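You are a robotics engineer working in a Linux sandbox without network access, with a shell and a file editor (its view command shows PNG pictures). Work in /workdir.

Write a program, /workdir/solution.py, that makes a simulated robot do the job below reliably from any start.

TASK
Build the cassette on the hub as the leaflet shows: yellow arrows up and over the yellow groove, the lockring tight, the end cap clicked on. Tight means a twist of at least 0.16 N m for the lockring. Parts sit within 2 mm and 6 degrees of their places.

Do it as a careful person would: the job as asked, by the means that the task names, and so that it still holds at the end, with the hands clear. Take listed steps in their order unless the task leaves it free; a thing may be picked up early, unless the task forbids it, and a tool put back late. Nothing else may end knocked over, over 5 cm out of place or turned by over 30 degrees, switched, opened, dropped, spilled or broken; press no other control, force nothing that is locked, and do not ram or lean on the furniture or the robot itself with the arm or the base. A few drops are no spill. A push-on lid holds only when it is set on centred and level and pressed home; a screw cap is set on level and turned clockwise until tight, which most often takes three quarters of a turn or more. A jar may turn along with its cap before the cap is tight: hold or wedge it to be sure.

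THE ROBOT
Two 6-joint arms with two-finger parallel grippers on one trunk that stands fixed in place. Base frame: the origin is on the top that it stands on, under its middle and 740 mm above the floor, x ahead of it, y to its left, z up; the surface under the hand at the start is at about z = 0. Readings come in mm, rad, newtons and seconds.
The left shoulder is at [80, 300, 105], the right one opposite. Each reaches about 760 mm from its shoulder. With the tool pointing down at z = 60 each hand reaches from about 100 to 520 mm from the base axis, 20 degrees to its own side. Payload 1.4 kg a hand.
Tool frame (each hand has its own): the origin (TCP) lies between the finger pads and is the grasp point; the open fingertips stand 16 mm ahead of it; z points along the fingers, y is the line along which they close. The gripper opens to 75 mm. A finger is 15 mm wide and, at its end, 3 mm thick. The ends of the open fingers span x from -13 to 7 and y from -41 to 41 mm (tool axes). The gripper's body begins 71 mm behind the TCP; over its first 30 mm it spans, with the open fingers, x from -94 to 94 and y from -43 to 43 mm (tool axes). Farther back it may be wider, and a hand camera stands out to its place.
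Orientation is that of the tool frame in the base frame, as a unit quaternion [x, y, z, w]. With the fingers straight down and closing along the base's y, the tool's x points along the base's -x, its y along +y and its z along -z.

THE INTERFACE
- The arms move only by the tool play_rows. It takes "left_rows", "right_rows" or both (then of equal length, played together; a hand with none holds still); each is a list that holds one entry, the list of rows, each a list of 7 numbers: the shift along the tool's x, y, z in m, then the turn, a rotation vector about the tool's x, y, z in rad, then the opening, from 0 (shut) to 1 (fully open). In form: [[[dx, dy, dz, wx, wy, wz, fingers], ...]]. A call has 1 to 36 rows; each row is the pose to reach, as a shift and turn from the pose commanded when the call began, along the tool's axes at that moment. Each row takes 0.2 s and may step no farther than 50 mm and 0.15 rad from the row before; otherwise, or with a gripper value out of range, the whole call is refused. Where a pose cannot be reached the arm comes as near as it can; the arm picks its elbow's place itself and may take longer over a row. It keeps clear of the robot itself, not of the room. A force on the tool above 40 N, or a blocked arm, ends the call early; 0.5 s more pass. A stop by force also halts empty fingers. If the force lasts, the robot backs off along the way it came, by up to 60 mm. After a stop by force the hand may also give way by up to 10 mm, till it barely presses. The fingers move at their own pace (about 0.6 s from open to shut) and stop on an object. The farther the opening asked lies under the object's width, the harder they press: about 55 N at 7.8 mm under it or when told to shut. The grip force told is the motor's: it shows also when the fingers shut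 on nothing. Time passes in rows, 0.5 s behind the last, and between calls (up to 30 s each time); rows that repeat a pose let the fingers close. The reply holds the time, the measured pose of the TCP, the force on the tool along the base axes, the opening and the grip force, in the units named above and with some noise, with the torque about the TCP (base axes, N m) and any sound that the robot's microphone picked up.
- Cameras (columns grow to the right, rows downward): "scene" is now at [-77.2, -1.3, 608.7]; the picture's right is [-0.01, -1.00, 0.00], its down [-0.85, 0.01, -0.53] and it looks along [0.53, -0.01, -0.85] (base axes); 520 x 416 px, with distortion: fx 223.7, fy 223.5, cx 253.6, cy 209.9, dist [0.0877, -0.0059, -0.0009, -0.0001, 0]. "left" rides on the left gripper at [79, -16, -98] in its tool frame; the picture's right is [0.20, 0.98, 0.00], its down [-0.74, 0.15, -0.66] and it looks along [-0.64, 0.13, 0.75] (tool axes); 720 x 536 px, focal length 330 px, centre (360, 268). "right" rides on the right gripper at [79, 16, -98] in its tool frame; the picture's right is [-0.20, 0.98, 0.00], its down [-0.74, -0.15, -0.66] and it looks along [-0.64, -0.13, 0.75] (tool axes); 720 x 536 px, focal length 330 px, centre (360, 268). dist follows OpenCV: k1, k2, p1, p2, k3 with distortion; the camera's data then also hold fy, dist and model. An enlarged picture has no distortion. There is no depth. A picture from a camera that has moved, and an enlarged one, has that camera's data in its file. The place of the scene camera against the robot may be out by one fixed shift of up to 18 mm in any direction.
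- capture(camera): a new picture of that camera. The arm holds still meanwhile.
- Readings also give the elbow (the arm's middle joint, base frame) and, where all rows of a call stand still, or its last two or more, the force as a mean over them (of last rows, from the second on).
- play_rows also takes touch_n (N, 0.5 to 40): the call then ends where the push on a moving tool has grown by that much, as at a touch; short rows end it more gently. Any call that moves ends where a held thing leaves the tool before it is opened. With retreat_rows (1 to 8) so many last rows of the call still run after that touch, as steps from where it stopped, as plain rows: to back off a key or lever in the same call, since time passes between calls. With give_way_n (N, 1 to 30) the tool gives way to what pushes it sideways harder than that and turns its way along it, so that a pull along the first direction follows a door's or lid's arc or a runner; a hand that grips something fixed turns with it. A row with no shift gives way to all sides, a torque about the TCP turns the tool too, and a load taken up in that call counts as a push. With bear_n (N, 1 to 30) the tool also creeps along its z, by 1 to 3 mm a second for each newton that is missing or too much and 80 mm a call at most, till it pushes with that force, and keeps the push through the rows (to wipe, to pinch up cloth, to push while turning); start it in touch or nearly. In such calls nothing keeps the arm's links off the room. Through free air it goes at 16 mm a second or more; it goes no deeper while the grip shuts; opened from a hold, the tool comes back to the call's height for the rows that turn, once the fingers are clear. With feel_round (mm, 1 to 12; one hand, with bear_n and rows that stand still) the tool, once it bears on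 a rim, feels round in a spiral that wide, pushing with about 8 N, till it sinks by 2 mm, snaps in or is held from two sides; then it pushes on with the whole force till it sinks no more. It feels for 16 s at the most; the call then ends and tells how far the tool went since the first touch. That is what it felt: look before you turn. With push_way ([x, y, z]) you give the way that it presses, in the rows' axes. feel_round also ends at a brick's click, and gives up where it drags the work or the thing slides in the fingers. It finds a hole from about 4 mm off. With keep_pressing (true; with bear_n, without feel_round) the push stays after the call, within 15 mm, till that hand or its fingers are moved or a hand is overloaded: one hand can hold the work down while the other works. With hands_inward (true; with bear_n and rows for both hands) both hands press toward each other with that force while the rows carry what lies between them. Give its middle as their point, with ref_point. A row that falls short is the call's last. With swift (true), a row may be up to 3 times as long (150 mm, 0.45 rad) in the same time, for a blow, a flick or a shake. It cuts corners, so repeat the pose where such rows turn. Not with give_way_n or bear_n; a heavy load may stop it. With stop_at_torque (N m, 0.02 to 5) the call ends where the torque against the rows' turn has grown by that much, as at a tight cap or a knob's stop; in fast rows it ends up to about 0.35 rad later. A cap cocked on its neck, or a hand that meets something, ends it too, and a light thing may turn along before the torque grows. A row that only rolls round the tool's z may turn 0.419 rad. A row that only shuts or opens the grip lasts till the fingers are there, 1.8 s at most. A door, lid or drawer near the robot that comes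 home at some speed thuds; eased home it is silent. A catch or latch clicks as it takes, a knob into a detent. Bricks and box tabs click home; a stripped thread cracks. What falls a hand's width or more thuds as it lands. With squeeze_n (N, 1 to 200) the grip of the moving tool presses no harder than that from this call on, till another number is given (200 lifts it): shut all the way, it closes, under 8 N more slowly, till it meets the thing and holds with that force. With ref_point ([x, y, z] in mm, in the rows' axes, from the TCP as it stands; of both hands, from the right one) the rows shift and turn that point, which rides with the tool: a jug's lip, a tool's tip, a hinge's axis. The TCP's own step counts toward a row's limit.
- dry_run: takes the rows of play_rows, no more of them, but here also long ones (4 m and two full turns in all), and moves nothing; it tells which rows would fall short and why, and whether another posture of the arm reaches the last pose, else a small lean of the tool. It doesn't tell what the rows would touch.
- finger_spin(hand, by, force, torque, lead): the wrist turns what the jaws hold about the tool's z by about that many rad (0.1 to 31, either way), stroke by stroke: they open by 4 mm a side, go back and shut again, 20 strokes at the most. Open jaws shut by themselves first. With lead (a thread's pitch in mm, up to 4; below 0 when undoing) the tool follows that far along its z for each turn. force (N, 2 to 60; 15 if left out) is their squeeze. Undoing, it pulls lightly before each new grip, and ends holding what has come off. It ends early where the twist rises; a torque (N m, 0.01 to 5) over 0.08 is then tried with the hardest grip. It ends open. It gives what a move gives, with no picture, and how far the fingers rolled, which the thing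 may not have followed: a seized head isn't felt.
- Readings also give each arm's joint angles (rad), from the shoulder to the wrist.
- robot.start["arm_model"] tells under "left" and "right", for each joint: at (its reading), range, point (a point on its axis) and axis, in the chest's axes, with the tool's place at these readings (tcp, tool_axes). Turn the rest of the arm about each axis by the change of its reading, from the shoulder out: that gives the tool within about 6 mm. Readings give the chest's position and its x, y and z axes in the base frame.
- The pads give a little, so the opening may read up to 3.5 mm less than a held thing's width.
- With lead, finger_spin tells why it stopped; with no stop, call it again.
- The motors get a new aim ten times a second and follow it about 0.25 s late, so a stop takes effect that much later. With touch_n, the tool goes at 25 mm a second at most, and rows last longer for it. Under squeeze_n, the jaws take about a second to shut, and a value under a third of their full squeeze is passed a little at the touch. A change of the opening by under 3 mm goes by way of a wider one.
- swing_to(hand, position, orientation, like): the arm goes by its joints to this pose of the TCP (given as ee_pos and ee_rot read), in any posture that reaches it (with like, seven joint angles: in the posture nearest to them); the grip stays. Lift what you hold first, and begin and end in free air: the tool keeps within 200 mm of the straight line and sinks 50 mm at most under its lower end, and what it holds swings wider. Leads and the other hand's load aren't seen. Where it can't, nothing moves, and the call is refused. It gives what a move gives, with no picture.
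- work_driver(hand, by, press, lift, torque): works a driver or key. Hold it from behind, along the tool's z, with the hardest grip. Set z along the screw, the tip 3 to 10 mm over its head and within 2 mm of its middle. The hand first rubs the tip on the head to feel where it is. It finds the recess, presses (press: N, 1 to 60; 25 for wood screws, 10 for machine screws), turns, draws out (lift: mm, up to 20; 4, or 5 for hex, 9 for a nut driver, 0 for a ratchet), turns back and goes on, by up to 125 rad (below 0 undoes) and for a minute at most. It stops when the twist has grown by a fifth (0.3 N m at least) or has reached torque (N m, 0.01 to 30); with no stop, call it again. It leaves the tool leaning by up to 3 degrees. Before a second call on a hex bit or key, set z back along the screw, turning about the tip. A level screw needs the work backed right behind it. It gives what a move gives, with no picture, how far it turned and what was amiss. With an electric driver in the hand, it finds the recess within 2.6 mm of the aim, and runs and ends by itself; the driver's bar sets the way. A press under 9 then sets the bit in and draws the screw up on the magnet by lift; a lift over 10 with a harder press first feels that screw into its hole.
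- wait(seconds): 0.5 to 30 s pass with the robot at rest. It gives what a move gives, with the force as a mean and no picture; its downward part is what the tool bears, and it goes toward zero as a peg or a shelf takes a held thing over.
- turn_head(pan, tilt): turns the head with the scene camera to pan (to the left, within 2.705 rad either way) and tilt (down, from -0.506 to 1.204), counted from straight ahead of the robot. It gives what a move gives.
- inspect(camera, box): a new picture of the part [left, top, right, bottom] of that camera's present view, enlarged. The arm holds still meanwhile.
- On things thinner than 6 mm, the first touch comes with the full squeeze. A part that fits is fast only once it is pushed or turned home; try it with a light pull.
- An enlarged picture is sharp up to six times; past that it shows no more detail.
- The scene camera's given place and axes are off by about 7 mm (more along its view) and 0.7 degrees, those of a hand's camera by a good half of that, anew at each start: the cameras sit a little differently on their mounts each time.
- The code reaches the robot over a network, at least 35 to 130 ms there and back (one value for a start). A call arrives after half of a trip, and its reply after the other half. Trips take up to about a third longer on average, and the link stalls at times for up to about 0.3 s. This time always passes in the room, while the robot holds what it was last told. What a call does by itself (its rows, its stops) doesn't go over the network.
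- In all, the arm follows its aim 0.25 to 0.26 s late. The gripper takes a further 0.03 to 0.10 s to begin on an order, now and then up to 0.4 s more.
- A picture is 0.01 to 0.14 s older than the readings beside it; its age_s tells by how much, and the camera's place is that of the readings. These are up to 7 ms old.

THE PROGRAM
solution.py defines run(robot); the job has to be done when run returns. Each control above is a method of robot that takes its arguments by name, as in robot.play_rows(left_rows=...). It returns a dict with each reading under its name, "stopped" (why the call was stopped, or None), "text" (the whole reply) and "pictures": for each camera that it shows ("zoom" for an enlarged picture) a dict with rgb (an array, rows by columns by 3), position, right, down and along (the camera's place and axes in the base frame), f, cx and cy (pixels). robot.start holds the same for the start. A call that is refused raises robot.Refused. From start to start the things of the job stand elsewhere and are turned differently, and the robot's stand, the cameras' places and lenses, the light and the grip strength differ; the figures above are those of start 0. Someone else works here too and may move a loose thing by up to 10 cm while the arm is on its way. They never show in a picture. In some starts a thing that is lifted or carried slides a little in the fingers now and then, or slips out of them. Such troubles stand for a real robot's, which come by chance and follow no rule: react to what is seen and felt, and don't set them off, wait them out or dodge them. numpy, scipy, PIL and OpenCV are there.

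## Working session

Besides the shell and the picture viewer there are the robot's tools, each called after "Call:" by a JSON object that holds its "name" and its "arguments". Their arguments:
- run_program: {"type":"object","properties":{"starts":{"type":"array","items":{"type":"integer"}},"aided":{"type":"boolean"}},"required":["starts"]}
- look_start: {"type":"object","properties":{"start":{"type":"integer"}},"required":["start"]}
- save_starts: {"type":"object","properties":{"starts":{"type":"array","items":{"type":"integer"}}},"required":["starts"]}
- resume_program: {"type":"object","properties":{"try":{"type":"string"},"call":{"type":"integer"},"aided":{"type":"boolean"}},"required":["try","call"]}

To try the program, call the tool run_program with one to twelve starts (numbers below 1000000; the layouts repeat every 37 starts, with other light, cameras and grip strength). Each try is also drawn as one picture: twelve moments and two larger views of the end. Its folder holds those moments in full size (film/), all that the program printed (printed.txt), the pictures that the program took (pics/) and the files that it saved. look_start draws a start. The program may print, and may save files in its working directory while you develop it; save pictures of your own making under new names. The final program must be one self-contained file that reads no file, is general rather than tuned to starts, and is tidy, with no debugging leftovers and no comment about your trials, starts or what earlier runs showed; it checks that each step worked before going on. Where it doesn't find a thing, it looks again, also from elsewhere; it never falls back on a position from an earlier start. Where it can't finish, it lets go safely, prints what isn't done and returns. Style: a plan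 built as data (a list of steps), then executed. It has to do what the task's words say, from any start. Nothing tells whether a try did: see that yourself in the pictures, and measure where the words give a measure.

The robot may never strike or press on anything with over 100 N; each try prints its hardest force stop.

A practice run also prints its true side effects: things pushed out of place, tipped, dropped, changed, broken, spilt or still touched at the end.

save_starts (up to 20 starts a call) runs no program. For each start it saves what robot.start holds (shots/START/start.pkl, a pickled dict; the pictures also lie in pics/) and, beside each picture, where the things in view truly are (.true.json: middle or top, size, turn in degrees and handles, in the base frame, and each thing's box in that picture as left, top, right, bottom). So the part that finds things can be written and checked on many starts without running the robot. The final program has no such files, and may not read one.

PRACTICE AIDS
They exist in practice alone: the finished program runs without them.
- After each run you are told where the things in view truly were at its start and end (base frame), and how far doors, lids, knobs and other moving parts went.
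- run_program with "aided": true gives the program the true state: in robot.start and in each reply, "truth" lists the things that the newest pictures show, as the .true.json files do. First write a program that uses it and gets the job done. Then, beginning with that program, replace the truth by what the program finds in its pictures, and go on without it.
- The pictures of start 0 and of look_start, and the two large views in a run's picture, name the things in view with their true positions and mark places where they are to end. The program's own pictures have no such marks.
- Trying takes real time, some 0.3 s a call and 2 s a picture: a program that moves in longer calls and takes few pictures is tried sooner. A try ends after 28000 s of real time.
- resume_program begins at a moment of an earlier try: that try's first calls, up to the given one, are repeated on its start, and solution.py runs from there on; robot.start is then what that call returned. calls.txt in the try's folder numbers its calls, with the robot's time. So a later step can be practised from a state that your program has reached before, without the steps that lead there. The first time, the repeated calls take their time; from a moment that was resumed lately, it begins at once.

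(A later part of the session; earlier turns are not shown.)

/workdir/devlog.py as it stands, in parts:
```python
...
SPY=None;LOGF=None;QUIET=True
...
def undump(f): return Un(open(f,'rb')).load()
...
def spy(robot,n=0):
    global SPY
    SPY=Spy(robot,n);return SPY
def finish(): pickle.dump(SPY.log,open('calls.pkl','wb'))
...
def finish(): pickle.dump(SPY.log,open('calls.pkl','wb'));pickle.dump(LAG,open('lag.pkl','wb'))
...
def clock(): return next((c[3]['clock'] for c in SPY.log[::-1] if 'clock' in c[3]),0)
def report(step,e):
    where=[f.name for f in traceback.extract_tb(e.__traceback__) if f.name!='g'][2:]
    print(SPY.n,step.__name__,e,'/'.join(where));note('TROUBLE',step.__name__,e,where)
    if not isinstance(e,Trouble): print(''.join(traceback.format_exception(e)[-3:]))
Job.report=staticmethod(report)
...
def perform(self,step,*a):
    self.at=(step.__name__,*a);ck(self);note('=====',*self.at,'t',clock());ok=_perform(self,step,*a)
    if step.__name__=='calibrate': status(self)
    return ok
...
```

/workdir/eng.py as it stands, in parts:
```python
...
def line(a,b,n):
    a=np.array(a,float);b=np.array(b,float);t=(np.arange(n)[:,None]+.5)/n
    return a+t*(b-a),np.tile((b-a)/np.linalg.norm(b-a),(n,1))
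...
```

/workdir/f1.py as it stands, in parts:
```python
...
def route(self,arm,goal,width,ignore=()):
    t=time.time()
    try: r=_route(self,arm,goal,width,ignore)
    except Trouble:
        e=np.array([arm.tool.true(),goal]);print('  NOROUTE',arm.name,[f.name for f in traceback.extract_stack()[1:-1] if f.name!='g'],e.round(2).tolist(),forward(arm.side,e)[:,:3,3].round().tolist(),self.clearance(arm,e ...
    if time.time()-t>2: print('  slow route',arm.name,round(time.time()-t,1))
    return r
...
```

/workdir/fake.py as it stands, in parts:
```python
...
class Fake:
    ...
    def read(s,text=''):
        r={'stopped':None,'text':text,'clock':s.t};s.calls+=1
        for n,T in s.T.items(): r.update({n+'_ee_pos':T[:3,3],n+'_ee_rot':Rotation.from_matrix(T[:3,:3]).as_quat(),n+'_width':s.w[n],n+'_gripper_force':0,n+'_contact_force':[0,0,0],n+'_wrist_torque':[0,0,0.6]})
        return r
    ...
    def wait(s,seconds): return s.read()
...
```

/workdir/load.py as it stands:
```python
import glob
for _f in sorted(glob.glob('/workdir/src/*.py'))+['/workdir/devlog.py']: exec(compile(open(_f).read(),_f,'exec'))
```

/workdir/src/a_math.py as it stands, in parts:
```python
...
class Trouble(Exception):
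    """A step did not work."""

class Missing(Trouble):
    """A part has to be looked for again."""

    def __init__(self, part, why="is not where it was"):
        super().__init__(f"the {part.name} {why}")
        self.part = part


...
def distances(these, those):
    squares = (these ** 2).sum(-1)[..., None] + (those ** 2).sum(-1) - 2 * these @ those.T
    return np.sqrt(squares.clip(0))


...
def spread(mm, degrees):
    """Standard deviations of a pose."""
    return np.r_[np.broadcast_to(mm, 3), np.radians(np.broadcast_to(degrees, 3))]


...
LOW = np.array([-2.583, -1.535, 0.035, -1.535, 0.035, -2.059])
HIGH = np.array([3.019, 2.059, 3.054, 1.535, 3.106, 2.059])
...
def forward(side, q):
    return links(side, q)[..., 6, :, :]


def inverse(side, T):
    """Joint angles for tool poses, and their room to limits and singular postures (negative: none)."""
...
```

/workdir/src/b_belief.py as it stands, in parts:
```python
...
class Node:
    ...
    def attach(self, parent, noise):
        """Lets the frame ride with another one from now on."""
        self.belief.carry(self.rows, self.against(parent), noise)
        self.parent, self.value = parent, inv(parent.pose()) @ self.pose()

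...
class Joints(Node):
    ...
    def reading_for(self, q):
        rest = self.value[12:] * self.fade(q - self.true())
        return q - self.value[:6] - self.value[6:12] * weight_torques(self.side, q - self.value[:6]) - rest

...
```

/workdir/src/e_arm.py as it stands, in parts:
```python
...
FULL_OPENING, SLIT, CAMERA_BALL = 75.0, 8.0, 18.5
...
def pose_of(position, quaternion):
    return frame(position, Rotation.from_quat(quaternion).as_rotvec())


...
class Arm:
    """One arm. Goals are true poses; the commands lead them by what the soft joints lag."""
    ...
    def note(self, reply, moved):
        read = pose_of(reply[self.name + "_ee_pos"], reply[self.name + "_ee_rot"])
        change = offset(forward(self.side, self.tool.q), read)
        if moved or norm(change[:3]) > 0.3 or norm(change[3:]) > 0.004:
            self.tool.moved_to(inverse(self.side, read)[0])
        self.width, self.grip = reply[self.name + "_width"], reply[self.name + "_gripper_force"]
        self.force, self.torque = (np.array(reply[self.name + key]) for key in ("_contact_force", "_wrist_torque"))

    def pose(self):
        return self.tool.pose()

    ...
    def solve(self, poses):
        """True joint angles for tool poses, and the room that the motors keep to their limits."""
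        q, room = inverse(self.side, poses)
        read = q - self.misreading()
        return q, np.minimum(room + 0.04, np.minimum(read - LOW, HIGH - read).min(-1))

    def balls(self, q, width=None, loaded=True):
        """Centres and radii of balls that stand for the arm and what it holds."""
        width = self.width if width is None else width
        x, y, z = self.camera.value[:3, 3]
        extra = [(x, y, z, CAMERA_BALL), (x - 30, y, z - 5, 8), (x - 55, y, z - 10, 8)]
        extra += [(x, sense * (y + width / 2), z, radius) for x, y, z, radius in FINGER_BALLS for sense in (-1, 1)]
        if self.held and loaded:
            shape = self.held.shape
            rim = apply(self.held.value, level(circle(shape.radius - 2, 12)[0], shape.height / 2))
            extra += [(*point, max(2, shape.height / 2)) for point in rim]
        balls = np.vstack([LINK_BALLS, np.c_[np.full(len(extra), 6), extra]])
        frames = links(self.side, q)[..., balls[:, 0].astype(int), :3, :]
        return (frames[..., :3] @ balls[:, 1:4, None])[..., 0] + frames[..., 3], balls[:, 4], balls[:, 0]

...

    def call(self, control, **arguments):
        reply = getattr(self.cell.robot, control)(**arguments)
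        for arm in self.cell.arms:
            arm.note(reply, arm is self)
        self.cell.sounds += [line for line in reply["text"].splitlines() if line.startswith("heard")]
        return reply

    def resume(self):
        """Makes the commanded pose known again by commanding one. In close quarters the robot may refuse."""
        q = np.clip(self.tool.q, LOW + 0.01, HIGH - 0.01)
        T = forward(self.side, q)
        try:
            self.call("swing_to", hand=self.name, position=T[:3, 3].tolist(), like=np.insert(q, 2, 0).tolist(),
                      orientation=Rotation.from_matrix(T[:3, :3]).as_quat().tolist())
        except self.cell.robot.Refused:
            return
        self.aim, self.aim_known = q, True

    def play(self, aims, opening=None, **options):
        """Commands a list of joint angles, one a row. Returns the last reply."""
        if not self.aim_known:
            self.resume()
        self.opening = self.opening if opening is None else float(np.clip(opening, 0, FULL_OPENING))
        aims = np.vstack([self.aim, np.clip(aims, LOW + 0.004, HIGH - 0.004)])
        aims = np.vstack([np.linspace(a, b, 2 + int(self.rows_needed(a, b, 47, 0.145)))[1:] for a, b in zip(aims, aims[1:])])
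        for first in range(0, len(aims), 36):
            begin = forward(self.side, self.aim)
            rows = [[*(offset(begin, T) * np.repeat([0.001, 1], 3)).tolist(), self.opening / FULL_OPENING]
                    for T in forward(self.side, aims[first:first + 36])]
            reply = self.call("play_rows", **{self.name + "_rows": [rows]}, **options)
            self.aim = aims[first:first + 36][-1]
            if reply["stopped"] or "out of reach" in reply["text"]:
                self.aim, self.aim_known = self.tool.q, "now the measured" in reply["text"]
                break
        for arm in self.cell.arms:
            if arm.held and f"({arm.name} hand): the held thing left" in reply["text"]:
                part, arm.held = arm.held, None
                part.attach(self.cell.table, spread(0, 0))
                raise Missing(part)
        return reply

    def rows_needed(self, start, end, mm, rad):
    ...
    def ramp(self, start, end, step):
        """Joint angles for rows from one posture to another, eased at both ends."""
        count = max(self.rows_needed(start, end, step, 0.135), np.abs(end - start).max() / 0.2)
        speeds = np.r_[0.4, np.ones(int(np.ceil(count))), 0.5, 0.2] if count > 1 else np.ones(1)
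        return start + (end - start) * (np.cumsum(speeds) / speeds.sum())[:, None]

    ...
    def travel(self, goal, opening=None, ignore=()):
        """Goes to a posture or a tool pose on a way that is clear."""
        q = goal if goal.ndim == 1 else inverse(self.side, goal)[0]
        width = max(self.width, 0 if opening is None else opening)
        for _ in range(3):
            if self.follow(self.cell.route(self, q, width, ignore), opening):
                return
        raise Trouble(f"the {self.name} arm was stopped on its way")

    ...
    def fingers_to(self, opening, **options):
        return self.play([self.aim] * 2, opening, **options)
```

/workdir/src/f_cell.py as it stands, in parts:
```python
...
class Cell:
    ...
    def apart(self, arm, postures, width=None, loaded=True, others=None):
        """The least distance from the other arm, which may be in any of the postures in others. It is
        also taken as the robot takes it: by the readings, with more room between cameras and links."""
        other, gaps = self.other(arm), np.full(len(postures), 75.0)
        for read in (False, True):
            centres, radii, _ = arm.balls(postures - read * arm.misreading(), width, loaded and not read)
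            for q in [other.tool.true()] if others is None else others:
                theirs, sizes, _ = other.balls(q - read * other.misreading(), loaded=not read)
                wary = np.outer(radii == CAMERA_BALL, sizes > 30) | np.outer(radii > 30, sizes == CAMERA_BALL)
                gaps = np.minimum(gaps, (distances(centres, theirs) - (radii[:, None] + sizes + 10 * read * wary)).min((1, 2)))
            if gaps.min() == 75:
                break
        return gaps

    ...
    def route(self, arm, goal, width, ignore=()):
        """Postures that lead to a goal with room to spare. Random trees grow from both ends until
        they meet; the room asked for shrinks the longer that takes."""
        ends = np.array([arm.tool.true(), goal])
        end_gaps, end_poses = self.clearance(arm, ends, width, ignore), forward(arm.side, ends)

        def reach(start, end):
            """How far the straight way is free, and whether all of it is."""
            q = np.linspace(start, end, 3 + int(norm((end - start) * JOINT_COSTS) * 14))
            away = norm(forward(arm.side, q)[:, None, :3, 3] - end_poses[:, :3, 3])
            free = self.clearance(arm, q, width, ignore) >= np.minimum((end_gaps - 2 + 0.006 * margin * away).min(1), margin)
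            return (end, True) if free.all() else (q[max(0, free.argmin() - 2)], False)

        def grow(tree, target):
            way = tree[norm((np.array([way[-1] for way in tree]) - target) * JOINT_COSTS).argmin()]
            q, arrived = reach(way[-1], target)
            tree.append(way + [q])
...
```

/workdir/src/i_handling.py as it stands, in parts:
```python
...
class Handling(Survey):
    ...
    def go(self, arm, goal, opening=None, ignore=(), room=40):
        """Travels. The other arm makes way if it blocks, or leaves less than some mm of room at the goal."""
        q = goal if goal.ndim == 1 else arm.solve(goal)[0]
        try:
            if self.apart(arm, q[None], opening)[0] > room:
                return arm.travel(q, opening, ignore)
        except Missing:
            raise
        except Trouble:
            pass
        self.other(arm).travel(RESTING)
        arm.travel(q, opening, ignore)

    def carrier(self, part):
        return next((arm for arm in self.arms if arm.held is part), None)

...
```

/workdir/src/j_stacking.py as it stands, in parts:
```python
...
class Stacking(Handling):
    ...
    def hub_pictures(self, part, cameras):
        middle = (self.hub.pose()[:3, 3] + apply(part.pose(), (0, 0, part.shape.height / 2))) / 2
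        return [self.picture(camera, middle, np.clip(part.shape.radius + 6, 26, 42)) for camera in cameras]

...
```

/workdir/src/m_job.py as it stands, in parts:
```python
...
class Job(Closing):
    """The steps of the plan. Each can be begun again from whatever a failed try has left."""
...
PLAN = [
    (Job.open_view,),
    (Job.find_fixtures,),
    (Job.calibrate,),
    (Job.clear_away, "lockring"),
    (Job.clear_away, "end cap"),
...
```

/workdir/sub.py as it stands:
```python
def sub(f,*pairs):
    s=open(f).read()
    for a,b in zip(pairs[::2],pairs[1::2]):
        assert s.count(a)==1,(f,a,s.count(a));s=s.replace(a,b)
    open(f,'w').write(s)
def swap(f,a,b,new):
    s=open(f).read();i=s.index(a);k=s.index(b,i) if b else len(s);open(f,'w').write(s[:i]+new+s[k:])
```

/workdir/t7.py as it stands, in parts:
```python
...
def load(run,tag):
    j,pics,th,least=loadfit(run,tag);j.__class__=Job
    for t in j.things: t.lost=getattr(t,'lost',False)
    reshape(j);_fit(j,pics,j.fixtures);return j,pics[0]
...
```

```bash
cd /workdir; awk '$1>=664 && $1<=692' runs/030_start78/dev.txt | cut -c1-250 | head -70
```

```text
664 fit ['rightx1.0'] OK tray q0.58 d2.9/0.5 t0.5
665 fit ['rightx3.7'] OK 12-tooth  q0.45 d0.3/0.2 tray q0.44 d0.1/0.0 t0.3
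666    play r 3 lag [ 0.06  0.07  0.33 -0.25 -0.26  0.04] F [ 1.7 -3.3  1.1] w 66.8 g 0.2  
667 fit ['rightx3.3'] OK 12-tooth  q0.51 d1.9/0.2 tray q0.45 d1.7/0.3 t0.4
668    play r 1 lag [ 0.03  0.13 -0.14  0.19 -0.36  0.05] F [-2.4  3.9 -1. ] w 66.8 g 0.0  
669    play r 2 lag [ 0.17 -0.12  0.35 -0.46 -0.14  0.31] F [-1.4  1.5  0. ] w 66.8 g 0.0  
670    play r 2 lag [ 0.06  0.04 -0.05  0.27 -0.08  0.08] F [ 1.4 -1.1  1. ] w 51.7 g 21.3 {'squeeze_n': 25} 
671    play r 6 lag [ 0.03 -0.45 -0.66  0.58 -0.02  0.01] F [-0.3 -0.4  0.1] w 52.6 g 0.1  
671 >> bring right 12-tooth sprocket t 1030.0
672 STOPPED play_rows stopped in row 3 (right hand): the held thing left the tool; the commanded pose is now the measured one
672   text: stopped in row 3 (right hand): the held thing left the tool; the commanded pose is now the measured one
673    play l 27 lag [ 0.44 -0.44  0.25  0.17  0.58 -0.24] F [-0.6  1.2 -2.2] w 8.6 g 0.1  
674    play l 1 lag [ 0.44 -0.42  0.22  0.18  0.58 -0.24] F [-0.3 -0.4  0.6] w 8.6 g 0.1  
676   text: right hand out of reach, approached as far as the arm can: row 14 (row 14: the arm would meet the other arm; short by 12.0 mm and 0.017 rad)
676   text: the right forearm leant on something, up to 12 N
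676    play r 53 lag [  3.5   14.58  -4.57 -31.28   0.78   0.38] F [ 0.8 -2.2  5.5] w 0.0 g 0.1  
677   text: the right forearm leant on something, up to 11 N
678   text: right hand out of reach, approached as far as the arm can: row 3 (row 3: the arm would meet the robot's body; short by 12.0 mm and 0.017 rad)
678   text: the right forearm leant on something, up to 11 N
678    play r 7 lag [  3.32  11.95   0.04 -32.22   0.65   0.1 ] F [ 2.7 -1.1  2.5] w 0.0 g 0.1  
679   text: the right forearm leant on something, up to 11 N
680   text: right hand out of reach, approached as far as the arm can: row 3 (row 3: the arm would meet the robot's body; short by 20.0 mm and 0.035 rad)
680   text: the right forearm leant on something, up to 10 N
680    play r 7 lag [  3.28  13.3   -1.81 -30.34   0.33   0.21] F [1.8 1.1 4.6] w 0.0 g 0.0  
680 TROUBLE mount the right arm was stopped on its way ['thread_on', 'bring', 'go', 'travel']
680 WITHDRAW after the right arm was stopped on its way ['perform', 'mount', 'thread_on', 'bring', 'go', 'travel']
680 >> withdraw t 1053.9
680 >> lies_on_hub 12-tooth sprocket t 1053.9
680 << lies_on_hub False
680 >> take right 12-tooth sprocket  t 1053.9
681   text: the right forearm leant on something, up to 10 N
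683    play r 65 lag [ 0.06  0.28 -0.21  0.    0.08  0.51] F [-1.6  4.2 -2.5] w 65.8 g 0.0  
684 fit ['rightx1.0'] OK tray q0.58 d2.4/0.4 t0.3
685 fit ['rightx3.3'] REJECTED 12-tooth  q0.08 d0.0/0.0 t0.3
685 fit ['rightx3.3'] REJECTED 12-tooth  q0.12 d0.0/0.0 t0.3
685 fit ['rightx3.3'] REJECTED 12-tooth  q0.32 d0.0/0.0 t0.3
685 TROUBLE mount the 12-tooth sprocket is not where it was ['thread_on', 'pick_up', 'fetch', 'take', 'grasp', 'spot']
685 WITHDRAW after the 12-tooth sprocket is not where it was ['perform', 'mount', 'thread_on', 'pick_up', 'fetch', 'take', 'grasp', 'spot']
685 >> withdraw t 1070.2
685 >> lies_on_hub 12-tooth sprocket t 1070.2
685 >> find 12-tooth sprocket t 1070.2
685 >> examine 12-tooth sprocket  t 1070.2
686    play r 11 lag [ 0.03 -0.35 -0.3   0.24  0.05 -0.48] F [-5.4  3.2 -2.4] w 13.8 g 0.0  
687 fit ['rightx1.0'] OK hub q0.66 d1.3/0.4 tray q0.65 d0.4/0.4 t0.4
687 >> identify right 12-tooth sprocket  t 1074.7
688 fit ['rightx3.5'] OK 12-tooth  q0.45 d1.7/1.2 t0.2
688 fit ['rightx3.5'] OK 12-tooth  q0.47 d0.6/1.9 t0.2
688 fit ['rightx3.5'] REJECTED 12-tooth  q0.23 d0.0/0.0 t0.1
688 >> read_arrow  12-tooth sprocket t 1074.7
688 fit ['rightx3.5'] OK 12-tooth  q0.48 d0.0/0.0 t0.1
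688 fit ['rightx3.5'] OK 12-tooth  q0.57 d0.1/0.1 t0.1
688 << read_arrow True
688 IDENT 12-tooth sprocket seed [ 349.94 -644.78   27.09] (array([ 348.41, -644.24,   27.01]), array([0.06, 0.14, 0.99]), 'yaw', -171, 'unread', False)
688 << lies_on_hub False
688 >> take right 12-tooth sprocket  t 1074.7
689    play r 12 lag [-0.26 -0.47  0.59 -0.77 -0.35  0.07] F [ 1.2 -0.9  0.6] w 65.8 g 0.1  
690 fit ['rightx1.0'] OK tray q0.56 d2.5/0.4 t0.3
691 fit ['rightx3.7'] OK 12-tooth  q0.48 d0.7/0.2 t0.2
692    play r 3 lag [-0.04  0.21  0.3  -0.76 -0.33  0.25] F [ 3.5 -4.2  1.7] w 65.8 g 0.1  
```

```bash
cd /workdir; grep -c "" runs/030*/dev.txt; grep -H "text:\|TROUBLE\|WITHDRAW\|>> press\|REJECTED.*freehub" runs/030*/dev.txt | grep -v "torque grew\|text: taken\|heard: snap" | sed 's/runs.030_start//' | cut -c1-200 | head -60; grep -H "STROKE" runs/030*/dev.txt | sed 's/runs.030_start//' | awk -F'STROKE' '{print $1 $2}' | sed 's/np.float64//g' | cut -c1-150 | awk -F: '{a[$1]=a[$1] "\n" $0; n[$1]++} END{for(k in a) print k, n[k]}'; cat sm.py
```

```text
runs/030_start45/dev.txt:1306
runs/030_start50/dev.txt:1168
runs/030_start52/dev.txt:1362
runs/030_start68/dev.txt:1163
runs/030_start78/dev.txt:1379
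runs/030_start96/dev.txt:1299
45/dev.txt:755 fit ['leftx3.7', 'rightx4.3'] REJECTED lockring q0.37 d0.0/0.0 freehub q0.43 d0.0/0.0 t0.6
45/dev.txt:755 fit ['leftx3.7', 'rightx4.3'] REJECTED lockring q0.38 d0.0/0.0 freehub q0.42 d0.0/0.0 t0.6
50/dev.txt:280   text: right hand out of reach, approached as far as the arm can: row 1 (row 1: the arm can't take that pose from this posture; short by 0.0 mm and 0.052 rad)
52/dev.txt:26 fit ['rightx3.7'] REJECTED freehub q0.32 d0.0/0.0 hub q0.51 d0.0/0.0 t0.1
52/dev.txt:735 TROUBLE screw_on the controller broke the call off; the robot may have moved ['stroke', 'stroke', 'play', 'play', 'call', 'f', 'call', '_answer']
52/dev.txt:735 WITHDRAW after the controller broke the call off; the robot may have moved ['perform', 'screw_on', 'stroke', 'stroke', 'play', 'play', 'call', 'f', 'call', '_answer']
52/dev.txt:737   text: right hand out of reach, approached as far as the arm can: row 8 (row 8: joint 4 at its end (1 is at the shoulder); short by 3.0 mm and 0.052 rad)
52/dev.txt:739   text: stopped in row 6 (right hand): the held thing left the tool; the commanded pose is now the measured one
52/dev.txt:739 TROUBLE recover the lockring is not where it was ['put_aside', 'set_down', 'go', 'travel', 'follow', 'play', 'play']
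52/dev.txt:742 TROUBLE screw_on the lockring is not where it was ['thread_on', 'pick_up', 'stand_up', 'take', 'grasp', 'spot']
52/dev.txt:742 WITHDRAW after the lockring is not where it was ['perform', 'screw_on', 'thread_on', 'pick_up', 'stand_up', 'take', 'grasp', 'spot']
68/dev.txt:293   text: left hand out of reach, approached as far as the arm can: row 29 (row 29: the arm would meet the other arm; short by 5.0 mm and 0.035 rad)
68/dev.txt:295   text: left hand out of reach, approached as far as the arm can: row 2 (row 2: the arm would meet the other arm; short by 5.0 mm and 0.122 rad)
78/dev.txt:672   text: stopped in row 3 (right hand): the held thing left the tool; the commanded pose is now the measured one
78/dev.txt:676   text: right hand out of reach, approached as far as the arm can: row 14 (row 14: the arm would meet the other arm; short by 12.0 mm and 0.017 rad)
78/dev.txt:676   text: the right forearm leant on something, up to 12 N
78/dev.txt:677   text: the right forearm leant on something, up to 11 N
78/dev.txt:678   text: right hand out of reach, approached as far as the arm can: row 3 (row 3: the arm would meet the robot's body; short by 12.0 mm and 0.017 rad)
78/dev.txt:678   text: the right forearm leant on something, up to 11 N
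78/dev.txt:679   text: the right forearm leant on something, up to 11 N
78/dev.txt:680   text: right hand out of reach, approached as far as the arm can: row 3 (row 3: the arm would meet the robot's body; short by 20.0 mm and 0.035 rad)
78/dev.txt:680   text: the right forearm leant on something, up to 10 N
78/dev.txt:680 TROUBLE mount the right arm was stopped on its way ['thread_on', 'bring', 'go', 'travel']
78/dev.txt:680 WITHDRAW after the right arm was stopped on its way ['perform', 'mount', 'thread_on', 'bring', 'go', 'travel']
78/dev.txt:681   text: the right forearm leant on something, up to 10 N
78/dev.txt:685 TROUBLE mount the 12-tooth sprocket is not where it was ['thread_on', 'pick_up', 'fetch', 'take', 'grasp', 'spot']
78/dev.txt:685 WITHDRAW after the 12-tooth sprocket is not where it was ['perform', 'mount', 'thread_on', 'pick_up', 'fetch', 'take', 'grasp', 'spot']
68/dev.txt 11
52/dev.txt 10
50/dev.txt 11
45/dev.txt 10
96/dev.txt 12
78/dev.txt 12
import sys,re,glob
# one line per part: time, handovers, first dG, thread attempts, seated quality
for d in sorted(glob.glob('runs/%s*'%sys.argv[1])):
    print(d)
    for b in open(d+'/dev.txt').read().split('===== ')[1:]:
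        L=b.split('\n');t=[float(x) for x in re.findall(r' t ([\d.]+)\n',b)] or [0]
        w=[l for l in L if 'WATCH' in l];th=b.split('>> thread')[1].split('>> let_down')[0] if '>> thread' in b else ''
        ld=b.split('>> let_down')[1].split('>> seated')[0] if '>> let_down' in b else ''
        z=[re.findall(r'\[([^\]]*)\]\s*$',l)[0].split()[2] for l in (th+ld).split('\n') if re.search(r'play . (6|24) ',l) and l.count('[')>2]
        zl=[re.findall(r'\[([^\]]*)\]\s*$',l)[0].split()[2] for l in ld.split('\n') if 'play' in l and l.count('[')>2]
        se=b.split('>> seated',1)[1] if '>> seated' in b else ''
        print(' ',L[0].ljust(3),'t%d+%d'%(t[0],t[-1]-t[0]),''.join(x[0] for x in re.findall(r'>> (?:take|hand_over|bring) (\w+)',b)),'dG',np_ if (np_:=' '.join('%.1f'%float(x) for x in re.findall(r'dG \[([^\]]*)',w[0])[0].split()) if w else '') else '','z',' '.join(z[:7]),'|',' '.join(zl),'|',' '.join(re.findall(r'(?:OK|REJECTED) .{3,9} q([\d.]+ d[\d./]+)',se)[:4]),re.findall(r'<< seated (\w)',se),'REJ%d'%b.count('REJECTED') if 'REJECTED' in b else '',*[l[:90] for l in L if 'TROUBLE' in l or 'STOPPED' in l or 'text:' in l][:3])
```

```bash
cd /workdir; awk '$1>=284 && $1<=300' runs/030_start68/dev.txt | cut -c1-200; echo; awk '$1>=272 && $1<=284' runs/030_start50/dev.txt | cut -c1-200; echo; grep -h "STROKE" runs/030_start{96,45,52}/dev.txt | sed 's/np.float64//g' | cut -c1-170; grep -h "=====.*click_on" -A60 runs/030_start45/dev.txt | grep "WATCH\|snap\|push_home" | cut -c1-200
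```

```text
284 fit ['leftx1.0'] OK rack q0.58 d2.5/0.4 t0.3
285 fit ['leftx3.0'] OK 19-tooth  q0.43 d0.3/0.2 rack q0.53 d0.4/0.1 t0.3
286    play l 4 lag [-0.32 -0.07 -0.06 -0.14  0.28 -0.16] F [ 0.4 -0.7  0. ] w 22.0 g 0.1  
287 fit ['leftx2.6'] OK 19-tooth  q0.43 d1.2/0.3 rack q0.55 d1.4/0.3 t0.2
288    play l 3 lag [ 0.01  0.07 -0.16 -0.    0.32 -0.24] F [ 1.4 -0.5  1.5] w 22.0 g 0.1  
289    play l 2 lag [ 0.05 -0.03 -0.07 -0.2   0.2  -0.3 ] F [-0.9 -1.2 -0.1] w 0.7 g 55.4 {'squeeze_n': 200} 
290    play l 5 lag [ 0.1  -0.51 -0.37  0.33  0.07 -0.19] F [-1.7 -0.6 -3. ] w 0.7 g 54.9  
290 >> bring left 19-tooth sprocket t 457.2
291    play r 15 lag [ 0.22  0.16 -0.04  0.03  0.4  -0.13] F [-1.8 -3.  -3. ] w 9.0 g 0.0  
292 fit ['rightx1.0'] OK freehub q0.56 d1.2/0.3 rack q0.78 d2.2/0.3 t0.3
293   text: left hand out of reach, approached as far as the arm can: row 29 (row 29: the arm would meet the other arm; short by 5.0 mm and 0.035 rad)
293    play l 53 lag [ 32.64  31.07   3.45 -86.35  26.1  -91.62] F [-0.4  1.   0.1] w 0.7 g 54.6  
295   text: left hand out of reach, approached as far as the arm can: row 2 (row 2: the arm would meet the other arm; short by 5.0 mm and 0.122 rad)
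295    play l 22 lag [ 32.66  30.99   3.46 -86.7   26.16 -91.69] F [ 0.3  0.2 -0.6] w 0.7 g 55.0  
298    play l 37 lag [ 0.2   0.24  0.17 -0.43  0.08 -0.13] F [ 0.8 -0.2  0.9] w 0.7 g 55.0  [-1.2  -0.48 29.29  0.1  -0.04  0.13]
299    play r 22 lag [-0.3   0.02  0.06 -0.16 -0.19  0.22] F [ 1.3  1.4 -0.4] w 9.0 g 0.1  

272 fit ['leftx4.2'] OK spacer 3 q0.55 d0.4/0.1 freehub q0.43 d0.0/0.0 t0.2
272 WATCH spacer 3 [ 0.14 -1.1   3.2  -0.04 -0.12  0.  ] -> [ 0.1  -1.44  3.3  -0.1  -0.13  0.  ] dG [ 0.01 -0.02 -0.   -0.   -0.03 -0.  ]
273    play r 1 lag [-0.29 -0.31 -0.    0.14 -0.07 -0.17] F [2.6 1.7 0.7] w 41.4 g 21.5  [ 0.33 -1.25  4.71 -0.34  0.07  0.  ]
274    play r 1 lag [-0.09 -0.18 -0.1   0.13  0.08 -0.17] F [-0.5  0.  -0.7] w 41.4 g 21.5  [-0.15  0.6   4.81 -0.23 -0.06 -0.  ]
275 fit ['leftx4.1'] OK spacer 3 q0.56 d0.4/0.0 freehub q0.45 d0.0/0.0 t0.1
275 WATCH spacer 3 [-0.15  0.6   4.81 -0.23 -0.06 -0.  ] -> [-0.33  0.52  5.1  -0.26 -0.04 -0.  ] dG [-0.    0.    0.02  0.01 -0.04 -0.  ]
276    play r 6 lag [ 0.05  0.81  0.65  0.88  0.09 -0.27] F [-3.4 -2.3 -0.7] w 41.4 g 21.3  [ 0.17  0.4  -0.21 -0.39  0.04 -0.  ]
277 fit ['leftx4.2'] OK spacer 3 q0.55 d0.8/0.2 freehub q0.41 d0.0/0.0 t0.2
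277 WATCH spacer 3 [ 0.17  0.4  -0.21 -0.39  0.04 -0.  ] -> [-0.15  0.86  0.39 -0.42  0.27 -0.  ] dG [-0.06  0.22  0.24 -0.03  0.16  0.  ]
278    play r 24 lag [ 0.07  0.43  0.13  2.55  0.39 -0.04] F [1.7 3.4 3.4] w 41.4 g 21.3  [-0.83  0.42 -8.55  0.12 -0.36  0.  ]
278 >> let_down right spacer 3 t 486.5
279    play r 4 lag [0.05 0.21 0.92 1.82 0.65 0.08] F [2.6 2.9 5. ] w 41.4 g 21.4  [  0.43  -0.75 -21.31   0.    -0.25   0.  ]
280   text: right hand out of reach, approached as far as the arm can: row 1 (row 1: the arm can't take that pose from this posture; short by 0.0 mm and 0.052 rad)
280    play r 2 lag [0.14 0.11 1.19 1.82 0.69 0.05] F [ 0.1  0.  -0.2] w 52.4 g 0.0  
282    play r 4 lag [-0.09  0.21 -0.31  0.31 -0.02  0.02] F [-3.6 -4.8 -4.3] w 52.4 g 0.1  
282 >> seated spacer 3 left  t 492.7
283 fit ['leftx4.6'] OK spacer 3 q0.42 d0.2/0.2 freehub q0.43 d0.1/0.1 t0.3
283 << seated True
283 CHECKPOINT
283 ===== mount 19 t 492.7
283 >> lies_on_hub 19-tooth sprocket t 492.7
283 << lies_on_hub False
283 >> take left 19-tooth sprocket  t 492.7
284    play l 26 lag [ 0.03 -0.19  0.27  0.16  0.19 -0.69] F [ 2.9 -3.3  1.7] w 21.7 g 0.1  

734 STROKE right 3 ((104.6800511908114), 0.0) h -0.9990786956762463 [0.02, -0.03, 0.0, -0.03, 0.06, 0.04]
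747 STROKE right 3 ((104.21422835363573), 0.0) h -1.5070751373495739 [0.01, 0.03, 0.09, -0.04, 0.11, 0.1]
761 STROKE right 3 ((104.12234428378152), 0.0) h -1.8039296354268402 [0.01, 0.0, 0.03, 0.07, 0.05, -0.03]
774 STROKE right 3 ((104.68739426004194), 0.0) h -2.112591413957972 [0.01, 0.02, -0.09, -0.03, 0.07, -0.03]
790 STROKE right 0 ((104.70689779654892), 0.0) h -2.3911684724791087 [0.04, 0.03, -0.02, -0.01, -0.07, 0.05, 0.01]
805 STROKE right 0 ((104.6662396952555), 0.0) h -2.664476333002284 [0.05, 0.03, 0.0, -0.04, -0.01, 0.06, 0.03]
820 STROKE right 0 ((104.70304161397169), 0.0) h -2.9771700733812168 [0.04, -0.07, 0.04, 0.0, -0.03, 0.04, -0.05]
834 STROKE right 0 ((104.25639326702326), 0.0) h -3.293359190800743 [0.0, -0.08, -0.04, -0.02, 0.09, 0.01]
847 STROKE right 0 ((104.65318963404715), 0.0) h -3.5179371319641177 [0.01, -0.03, 0.01, -0.02, 0.07, -0.05]
861 STROKE right 0 ((104.7049219201246), 0.0) h -3.87946911694155 [0.07, -0.01, 0.03, -0.04, 0.09, -0.04]
884 STROKE right 0 ((25.072527598061832), (0.51)) h -4.145838244685308 [0.32, 0.34, 0.29, 0.28, 0.27, 0.51, 0.27]
903 STROKE right 0 ((1.4317385648941563), (0.54)) h -4.212849244406158 [0.1, 0.18, 0.21, 0.41, 0.39, 0.54, -0.03]
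765 STROKE right 3 ((122.42974024327674), 0.0) h -1.5165933881331455 [-0.05, -0.03, -0.04, 0.04, 0.04]
778 STROKE right 3 ((125.37465893985), 0.0) h -1.7402171699957307 [-0.01, 0.02, 0.1, 0.08, 0.12, -0.01]
792 STROKE right 3 ((125.95938311408699), 0.0) h -2.053848676475866 [0.02, 0.02, 0.0, -0.01, 0.12, 0.04]
806 STROKE right 0 ((125.94347134686026), 0.0) h -2.449511994457822 [0.04, 0.01, 0.04, 0.01, 0.1, 0.04]
820 STROKE right 0 ((125.80468501588847), 0.0) h -2.742255200586243 [0.04, 0.02, 0.04, 0.03, 0.14, 0.07]
833 STROKE right 0 ((125.82138903971605), 0.0) h -3.0930858515981186 [0.08, 0.01, 0.0, -0.01, 0.02, -0.03]
853 STROKE right 0 ((125.96907289103325), 0.0) h -3.4432908491805847 [0.04, -0.05, -0.04, 0.0, -0.01, 0.11, 0.06]
869 STROKE right 0 ((125.52020533119156), 0.0) h -3.8222897867053405 [-0.02, -0.02, -0.05, 0.01, 0.01, 0.07, 0.08]
889 STROKE right 0 ((67.62106346513316), (0.53)) h -4.156130635440832 [0.28, 0.23, 0.26, 0.2, 0.43, 0.53, 0.16]
908 STROKE right 0 ((0.9702154091963148), (0.47)) h -4.354156907636906 [-0.15, 0.08, 0.08, 0.2, 0.39, 0.47, 0.06]
757 STROKE right 3 ((125.38047083794007), 0.0) h -1.354316210247049 [0.0, 0.0, -0.01, -0.06, 0.02, 0.04]
777 STROKE right 3 ((125.71708580377249), 0.0) h -1.8580032648070812 [0.02, 0.02, 0.0, -0.03, -0.03, 0.07, -0.04]
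792 STROKE right 3 ((125.8520264632064), 0.0) h -2.2437994121102918 [0.0, 0.03, -0.03, -0.03, 0.02, -0.01, 0.01]
807 STROKE right 0 ((125.47321741460429), 0.0) h -2.598462456141391 [0.03, 0.02, 0.02, -0.04, -0.02, 0.08, -0.02]
822 STROKE right 0 ((126.10594441999888), 0.0) h -2.9241787687307124 [0.01, -0.02, -0.03, -0.01, -0.05, 0.11, 0.04]
845 STROKE right 0 ((125.97497936569997), 0.0) h -3.2350297230654803 [-0.02, 0.01, 0.05, -0.01, -0.05, 0.08, 0.07]
859 STROKE right 0 ((126.0648461175218), 0.0) h -3.593358661711875 [0.02, 0.01, -0.01, 0.02, 0.04, -0.04]
872 STROKE right 0 ((124.73473193429037), 0.0) h -3.985508920677546 [0.06, -0.03, 0.06, 0.05, 0.19, -0.02]
892 STROKE right 0 ((3.2213750659466855), (0.61)) h -4.293898412474675 [-0.06, 0.24, 0.29, 0.23, 0.32, 0.61, 0.21]
911 STROKE right 0 ((0.37044393054945657), (0.49)) h -4.338322616227856 [0.02, 0.0, 0.0, 0.03, -0.04, 0.49, 0.14]
925 WATCH end cap [ 0.42 -0.76 27.66  0.05 -0.01  0.  ] -> [ 0.97 -0.84 28.12  0.06  0.32  0.  ] dG [ 0.21 -0.    0.52  0.01  0.3  -0.  ]
927 WATCH end cap [ 0.02 -0.3  19.47  0.06 -0.16  0.  ] -> [ 0.15 -0.49 19.37  0.05 -0.19  0.  ] dG [ 0.02 -0.01  0.    0.01  0.    0.  ]
928 >> push_home right t 1486.7
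933   text: heard: snap
939 WATCH end cap [ 0.   0.   3.5  0.   0.  -0. ] -> [ 0.02 -0.11  2.13 -0.34 -0.25  0.  ] dG [ 0.02 -0.11 -1.37 -0.34 -0.25  0.  ]
```

```bash
cd /workdir; grep -h "WATCH" runs/030*/dev.txt | awk '{print $3}' | sort | uniq -c; for s in 96 45 52 50 68 78; do echo == $s; grep -h -B1 "WATCH" runs/030_start$s/dev.txt | grep " fit " | sed -E 's/.*OK +([a-z0-9-]+)[^q]*q([0-9.]+).*/\1 \2/' | awk '{if(!($1 in m)||$2<m[$1])m[$1]=$2} END{for(k in m) printf "%s %s  ",k,m[k]; print ""}'; done; python sm.py 030_start96 | cut -c1-170
```

```text
     21 11-tooth
     17 12-tooth
     25 13-tooth
     15 14-tooth
     22 15-tooth
     20 17-tooth
     21 19-tooth
     21 21-tooth
     18 23-tooth
     26 25-tooth
     21 end
     17 lockring
    119 spacer
== 96
end 0.56  15-tooth 0.58  spacer 0.48  25-tooth 0.55  17-tooth 0.60  19-tooth 0.61  21-tooth 0.58  lockring 0.44  11-tooth 0.53  13-tooth 0.52  23-tooth 0.53  12-tooth 0.51  14-tooth 0.54  
== 45
end 0.45  15-tooth 0.55  spacer 0.47  25-tooth 0.43  17-tooth 0.52  19-tooth 0.49  21-tooth 0.54  lockring 0.38  11-tooth 0.47  13-tooth 0.49  23-tooth 0.51  12-tooth 0.46  14-tooth 0.54  
== 52
end 0.51  15-tooth 0.48  spacer 0.44  25-tooth 0.50  17-tooth 0.43  19-tooth 0.58  21-tooth 0.55  lockring 0.38  11-tooth 0.47  13-tooth 0.52  23-tooth 0.54  12-tooth 0.49  14-tooth 0.49  
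== 50
end 0.48  15-tooth 0.57  spacer 0.47  25-tooth 0.59  17-tooth 0.59  19-tooth 0.55  21-tooth 0.49  lockring 0.43  11-tooth 0.48  13-tooth 0.53  23-tooth 0.60  12-tooth 0.51  14-tooth 0.51  
== 68
end 0.53  15-tooth 0.53  spacer 0.41  25-tooth 0.59  17-tooth 0.57  19-tooth 0.63  21-tooth 0.48  lockring 0.42  11-tooth 0.51  13-tooth 0.53  23-tooth 0.55  12-tooth 0.48  14-tooth 0.52  
== 78
end 0.55  15-tooth 0.55  spacer 0.52  25-tooth 0.57  17-tooth 0.58  19-tooth 0.60  21-tooth 0.59  lockring 0.43  11-tooth 0.50  13-tooth 0.57  23-tooth 0.61  12-tooth 0.55  14-tooth 0.60  
runs/030_start96
  open_view t 0 t0+0  dG  z  |  |  [] 
  find_fixtures t 23.4 t23+0  dG  z  |  |  [] 
  calibrate t 27.0 t27+0  dG  z  |  |  [] 
  clear_away lockring t 80.2 t80+35 r dG  z  |  |  [] REJ21
  clear_away end cap t 129.8 t129+31 r dG  z  |  |  [] REJ18
  read_arrows 14 13 12 11 t 176.2 t176+3  dG  z  |  |  [] 
  read_arrows 25 23 21 19 17 15 t 179.9 t179+12  dG  z  |  |  [] 
  mount 25 t 192.4 t192+70 r2l dG -0.6 2.5 0.0 -0.2 -0.0 -0.0 z -20.87 | -34.53 | 0.60 d0.4/0.2 ['T'] 
  mount s1 t 262.9 t262+33 rr dG -0.3 0.0 -0.5 0.1 0.2 -0.0 z -4.75 | -31.64 | 0.48 d0.5/0.3 ['T'] 
  mount 23 t 295.9 t295+81 r2l dG 0.2 0.6 0.1 -0.2 0.0 0.1 z -24.1 | -27.65 | 0.47 d0.2/0.3 ['T'] 
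  mount s2 t 377.2 t377+38 rr dG 0.6 -0.2 -1.2 0.3 0.1 0.0 z -5.24 -27.62 | -27.62 | 0.48 d0.4/0.0 ['T'] 
  mount 21 t 415.6 t415+82 r2l dG -0.2 1.4 0.1 -0.2 -0.1 -0.3 z -2.15 -25.81 | -24.71 | 0.56 d0.2/0.4 ['T'] 
  mount s3 t 498.4 t498+36 rr dG -0.6 0.2 0.1 0.5 0.2 0.0 z -5.15 | -22.03 | 0.48 d0.4/0.2 ['T'] 
  mount 19 t 534.4 t534+67 r1l dG -0.1 0.8 -0.0 -0.0 0.1 0.0 z -22.69 |  | 0.64 d0.2/0.2 ['T'] 
  mount s4 t 602.0 t602+37 rr dG -0.8 0.2 -0.3 0.1 0.4 -0.0 z -7.07 | -18.77 | 0.50 d0.3/0.2 ['T'] 
  mount 17 t 639.8 t639+88 r1l dG -2.1 2.1 -0.3 0.0 -0.2 -0.1 z -3.8 -19.34 -19.44 |  | 0.65 d0.1/0.4 ['T'] 
  mount s5 t 728.0 t728+38 rr dG -1.8 0.6 -0.2 0.3 0.4 0.0 z -4.01 | -15.66 | 0.51 d0.4/0.2 ['T'] 
  mount 15 t 766.5 t766+69 r1l dG 1.1 0.3 -0.1 -0.1 0.3 -0.6 z -15.26 |  | 0.58 d0.1/0.4 ['T'] REJ1
  mount s6 t 835.6 t835+37 rr dG -0.9 0.2 -0.0 0.6 0.2 0.0 z -4.23 | -10.77 | 0.49 d0.4/0.2 ['T'] 
  mount 14 t 872.9 t872+28 rr dG -0.6 -0.1 -0.1 0.4 0.2 0.1 z -5.4 | -10.07 | 0.56 d0.1/0.2 ['T'] 
  mount s7 t 901.8 t901+37 rr dG -0.5 0.1 -0.1 0.2 0.4 0.0 z -5.5 | -6.46 | 0.52 d0.3/0.4 ['T'] 
  mount 13 t 939.0 t939+65 rr dG -0.9 0.0 -0.1 -0.5 0.1 -0.0 z -0.04 0.16 -0.15 -0.53 -0.4 -5.38 | -5.94 | 0.55 d0.2/0.2 ['T'] 
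  mount 12 t 1004.6 t1004+38 rr dG 0.2 -0.1 -0.3 -0.1 0.2 -1.5 z -4.04 -6.48 |  | 0.51 d0.5/0.3 ['T'] 
  mount 11 t 1043.5 t1043+45 rr dG 0.0 -0.0 0.1 0.1 0.0 -0.1 z -1.11 -1.38 |  | 0.46 d0.3/0.4 ['T'] 
  screw_on lockring t 1089.4 t1089+304 rr dG -0.2 -0.1 -0.4 0.1 0.2 0.0 z -1.2 |  |  []  876 STOPPED play_rows stopped in row 9 (right hand): the torque grew by the amoun
  click_on end cap t 1414.2 t1414+36 rr dG -0.7 0.3 0.0 -0.3 -0.3 -0.0 z 8.33 |  |  []  936   text: heard: snap
  stand_clear t 1461.9 t1461+0  dG  z  |  |  [] 
```

```bash
cd /workdir; awk '$1>=298 && $1<=312' runs/030_start68/dev.txt | cut -c1-160; cat > t17.py <<'E'
# nearest ball pairs (reading space) where the robot refused because of the other arm
exec(open('load.py').read())
j=undump(sorted(glob.glob('runs/029_start41/ck*'))[0])
for a in j.arms: a.held=None
for run in sys.argv[1:]:
    last=None
    for n,k,a,r,t in pickle.load(open('runs/'+run+'/calls.pkl','rb')):
        if 'clock' in r and 'meet the other' in r['text']:
            B=[arm.balls(inverse(arm.side,pose_of(r[arm.name+'_ee_pos'],r[arm.name+'_ee_rot']))[0],r[arm.name+'_width']) for arm in j.arms]
            G=distances(B[0][0],B[1][0])-B[0][1][:,None]-B[1][1]
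            print(run,n,[(round(G.flat[k]),'R',int(B[0][2][k//G.shape[1]]),float(B[0][1][k//G.shape[1]]),'L',int(B[1][2][k%G.shape[1]]),float(B[1][1][k%G.shape[1]])) for k in np.argsort(G,None)[:4]])
E
python t17.py 030_start68 030_start78
```

```text
298    play l 37 lag [ 0.2   0.24  0.17 -0.43  0.08 -0.13] F [ 0.8 -0.2  0.9] w 0.7 g 55.0  [-1.2  -0.48 29.29  0.1  -0.04  0.13]
299    play r 22 lag [-0.3   0.02  0.06 -0.16 -0.19  0.22] F [ 1.3  1.4 -0.4] w 9.0 g 0.1  
301    play l 1 lag [ 0.02 -0.01  0.14 -0.32  0.05 -0.11] F [1.1 2.8 2.1] w 0.7 g 54.7  [-0.17  0.5  27.88 -0.08 -0.07 -0.03]
302 fit ['leftx1.0'] OK hub q0.30 d6.8/1.3 freehub q0.44 d6.1/1.3 tray q0.39 d10.5/1.3 t0.9
304 fit ['scenex6.0', 'leftx2.8'] OK 19-tooth  q0.63 d2.9/0.8 freehub q0.72 d0.0/0.0 t0.7
304 WATCH 19-tooth sprocket [-3.7  -4.07 28.8  -0.37  0.11  1.19] -> [-4.94 -1.47 28.57 -0.74 -0.26  0.61] dG [-0.93  2.41 -0.13 -0.32 -0.38 -0.53]
304 >> thread left 19-tooth sprocket t 501.1
305    play l 3 lag [-0.05 -0.09  0.4  -0.51 -0.07 -0.08] F [ 1.5 -2.1  0.2] w 0.7 g 55.1  [ 0.15  0.72 19.39 -0.04  0.01  0.07]
306    play l 3 lag [-0.1   0.54  0.09 -1.19 -0.25 -0.3 ] F [-1.5  2.2  2.6] w 0.7 g 55.2  [ 0.54 -2.06  6.25 -0.15 -0.12  0.14]
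308 fit ['scenex6.0', 'leftx2.9'] OK 19-tooth  q0.70 d1.2/0.3 freehub q0.65 d0.0/0.0 t0.9
308 WATCH 19-tooth sprocket [ 0.54 -2.06  6.25 -0.15 -0.12  0.14] -> [-0.09 -3.02  6.16 -0.34 -0.06  0.37] dG [-0.07 -0.06 -0.01 -0.03  0.04  0.04]
309    play l 1 lag [-0.12  0.46 -0.16 -1.18 -0.36 -0.06] F [-0.4  1.8  0.8] w 0.7 g 55.4  [ 0.19 -2.22  3.63 -0.67 -0.02  0.23]
310    play l 1 lag [-0.16  0.18 -0.28 -0.28 -0.12  0.08] F [ 0.6 -0.9 -3.2] w 0.7 g 55.3  [ 0.51  0.18  4.01  0.13  0.12 -0.23]
312 fit ['scenex6.0', 'leftx2.9'] OK 19-tooth  q0.69 d0.8/0.2 freehub q0.63 d0.1/0.0 t0.4
312 WATCH 19-tooth sprocket [ 0.51  0.18  4.01  0.13  0.12 -0.23] -> [ 0.01 -0.27  3.66 -0.05  0.16 -0.1 ] dG [-0.06 -0.11  0.01 -0.02  0.03  0.05]
030_start68 293 [(19, 'R', 6, 19.0, 'L', 3, 38.0), (26, 'R', 6, 19.0, 'L', 3, 38.0), (40, 'R', 6, 19.0, 'L', 3, 38.0), (48, 'R', 6, 19.0, 'L', 3, 38.0)]
030_start68 295 [(19, 'R', 6, 19.0, 'L', 3, 38.0), (26, 'R', 6, 19.0, 'L', 3, 38.0), (40, 'R', 6, 19.0, 'L', 3, 38.0), (48, 'R', 6, 19.0, 'L', 3, 38.0)]
030_start78 676 [(37, 'R', 4, 36.0, 'L', 0, 48.0), (40, 'R', 4, 32.0, 'L', 0, 48.0), (43, 'R', 6, 19.0, 'L', 0, 48.0), (44, 'R', 6, 19.0, 'L', 0, 48.0)]
```

```bash
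cd /workdir; cat > /tmp/e.py <<'E'
exec(open('sub.py').read())
sub('src/a_math.py','class Missing(Trouble):','class Missing(Exception):')
swap('src/e_arm.py','    def call(self','    def play(self','''    def call(self, control, **arguments):
        """Uses a control and notes the readings. A call that is refused or broken off counts as stopped."""
        try:
            reply = getattr(self.cell.robot, control)(**arguments)
        except self.cell.robot.Refused as refusal:
            reply = dict(self.cell.robot.wait(seconds=0.5), stopped=str(refusal))
        for arm in self.cell.arms:
            arm.note(reply, arm is self)
        self.cell.sounds += [line for line in reply["text"].splitlines() if line.startswith("heard")]
        return reply

    def resume(self):
        """Makes the commanded pose known again by commanding one."""
        q = np.clip(self.tool.q, LOW + 0.01, HIGH - 0.01)
        T = forward(self.side, q)
        reply = self.call("swing_to", hand=self.name, position=T[:3, 3].tolist(), like=np.insert(q, 2, 0).tolist(),
                          orientation=Rotation.from_matrix(T[:3, :3]).as_quat().tolist())
        self.aim, self.aim_known = q, not reply["stopped"]

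''')
sub('src/e_arm.py','''                part.attach(self.cell.table, spread(0, 0))
                raise Missing(part)
''','''                part.attach(self.cell.table, spread(0, 0))
                part.lost = True
                raise Missing(part, "has slipped out of the fingers")
''','''        q = goal if goal.ndim == 1 else inverse(self.side, goal)[0]
        width = max''','''        q = self.posture(goal)
        width = max''','''    def balls(self, q,''','''    def posture(self, goal):
        """True joint angles for a goal, which is a tool pose or a posture already."""
        q, room = self.solve(goal) if goal.ndim == 2 else (goal, 0)
        if room < -0.03:
            raise Trouble(f"the {self.name} arm does not reach far enough")
        return q

    def balls(self, q,''')
sub('src/i_handling.py','''        q = goal if goal.ndim == 1 else arm.solve(goal)[0]
''','''        q = arm.posture(goal)
''','''        except Missing:
            raise
        except Trouble:
            pass
''','''        except Trouble:
            pass
''','''            except Trouble:
                if not self.carrier(part):''','''            except (Trouble, Missing):
                if not self.carrier(part):''')
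sub('src/m_job.py','''            except Trouble:
                if not arm.held or''','''            except (Trouble, Missing):
                if not arm.held or''')
sub('src/f_cell.py','''forward(arm.side, ends)

        def reach''','''forward(arm.side, ends)
        if end_gaps[1] < -8:
            raise Trouble(f"there is no room where the {arm.name} arm is to go")

        def reach''','''                wary = np.outer(radii == CAMERA_BALL, sizes > 30) | np.outer(radii > 30, sizes == CAMERA_BALL)
                gaps = np.minimum(gaps, (distances(centres, theirs) - (radii[:, None] + sizes + 10 * read * wary)).min((1, 2)))
''','''                wary = np.minimum.outer(radii, sizes) >= CAMERA_BALL
                wary &= np.maximum.outer(radii, sizes) > 31
                gaps = np.minimum(gaps, (distances(centres, theirs) - (radii[:, None] + sizes + 12 * read * wary)).min((1, 2)))
''','with more room between cameras and links','with more room around the links')
sub('src/j_stacking.py','np.clip(part.shape.radius + 6, 26, 42)','np.clip(part.shape.radius + 6, 30, 42)')
sub('devlog.py','if not isinstance(e,Trouble):','if not isinstance(e,(Trouble,Missing)):')
E
python /tmp/e.py; grep -n "except" src/*.py
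cat > drop.py <<'E'
# dev only: lets go of some parts on the way, and carries on after a failed step
_follow=Arm.follow;DROPS={}
def follow(self,postures,opening=None):
    part=self.held
    if part and part.name in DROPS and self.cell.at[0]!='clear_away':
        stops=[self.aim]+[self.tool.reading_for(q) for q in postures];aims=np.vstack([self.ramp(a,b,42) for a,b in zip(stops,stops[1:])])
        if len(aims)>6:
            k=int(DROPS.pop(part.name)*(len(aims)-3))
            if k: self.play(aims[:k])
            self.play(np.linspace(self.aim,aims[k],3),self.width+8)
            self.held=None;part.attach(self.cell.table,spread(0,0));part.lost=True;self.fingers_to(0)
            note('DROP',part.name,part.pose()[:3,3]);print(SPY.n,'DROP',part.name,part.pose()[:3,3].round(),'t',clock());raise Missing(part,'was dropped')
    return _follow(self,postures,opening)
Arm.follow=follow
def run(robot):
    t=time.time();r=np.random.default_rng(int(np.asarray(robot.start['pictures']['scene']['rgb']).sum()))
    for n in [f'{k}-tooth sprocket' for k in [*r.choice([25,23,21,19,17,15],2,False),r.choice([14,13,12,11])]]+[f'spacer {r.integers(1,8)}',r.choice(['lockring','end cap'])]: DROPS[str(n)]=r.random()
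    j=Job(spy(robot));bad=0
    try:
        for step in PLAN:
            if not j.perform(*step):
                print('GAVE UP',j.at);bad+=1
                if bad>1: break
    finally: finish();print('real',round(time.time()-t),'clock',clock())
E
(python f1.py 5 0 > /tmp/a.txt 2>&1 &  python f1.py 6 1 > /tmp/b.txt 2>&1; wait); cat /tmp/a.txt /tmp/b.txt | cut -c1-250 | head -40
```

```text
src/e_arm.py:131:        except self.cell.robot.Refused as refusal:
src/g_survey.py:101:                except Trouble:
src/i_handling.py:31:        except Trouble:
src/i_handling.py:340:            except (Trouble, Missing):
src/j_stacking.py:30:        except Trouble:
src/k_finding.py:126:        except Trouble:
src/k_finding.py:151:                except Trouble:
src/m_job.py:54:            except (Trouble, Missing):
src/m_job.py:133:            except Exception as trouble:
src/m_job.py:137:                except Exception as further:
-100 -350 ('stand_clear',) sim 844 calls 352 pics 238 real 25
0 0 ('stand_clear',) sim 770 calls 323 pics 215 real 18
  slow route right 4.3
  slow route right 2.5
  slow route right 2.8
-150 -350 ('stand_clear',) sim 862 calls 354 pics 239 real 38
0 -250 ('stand_clear',) sim 875 calls 363 pics 252 real 25
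```

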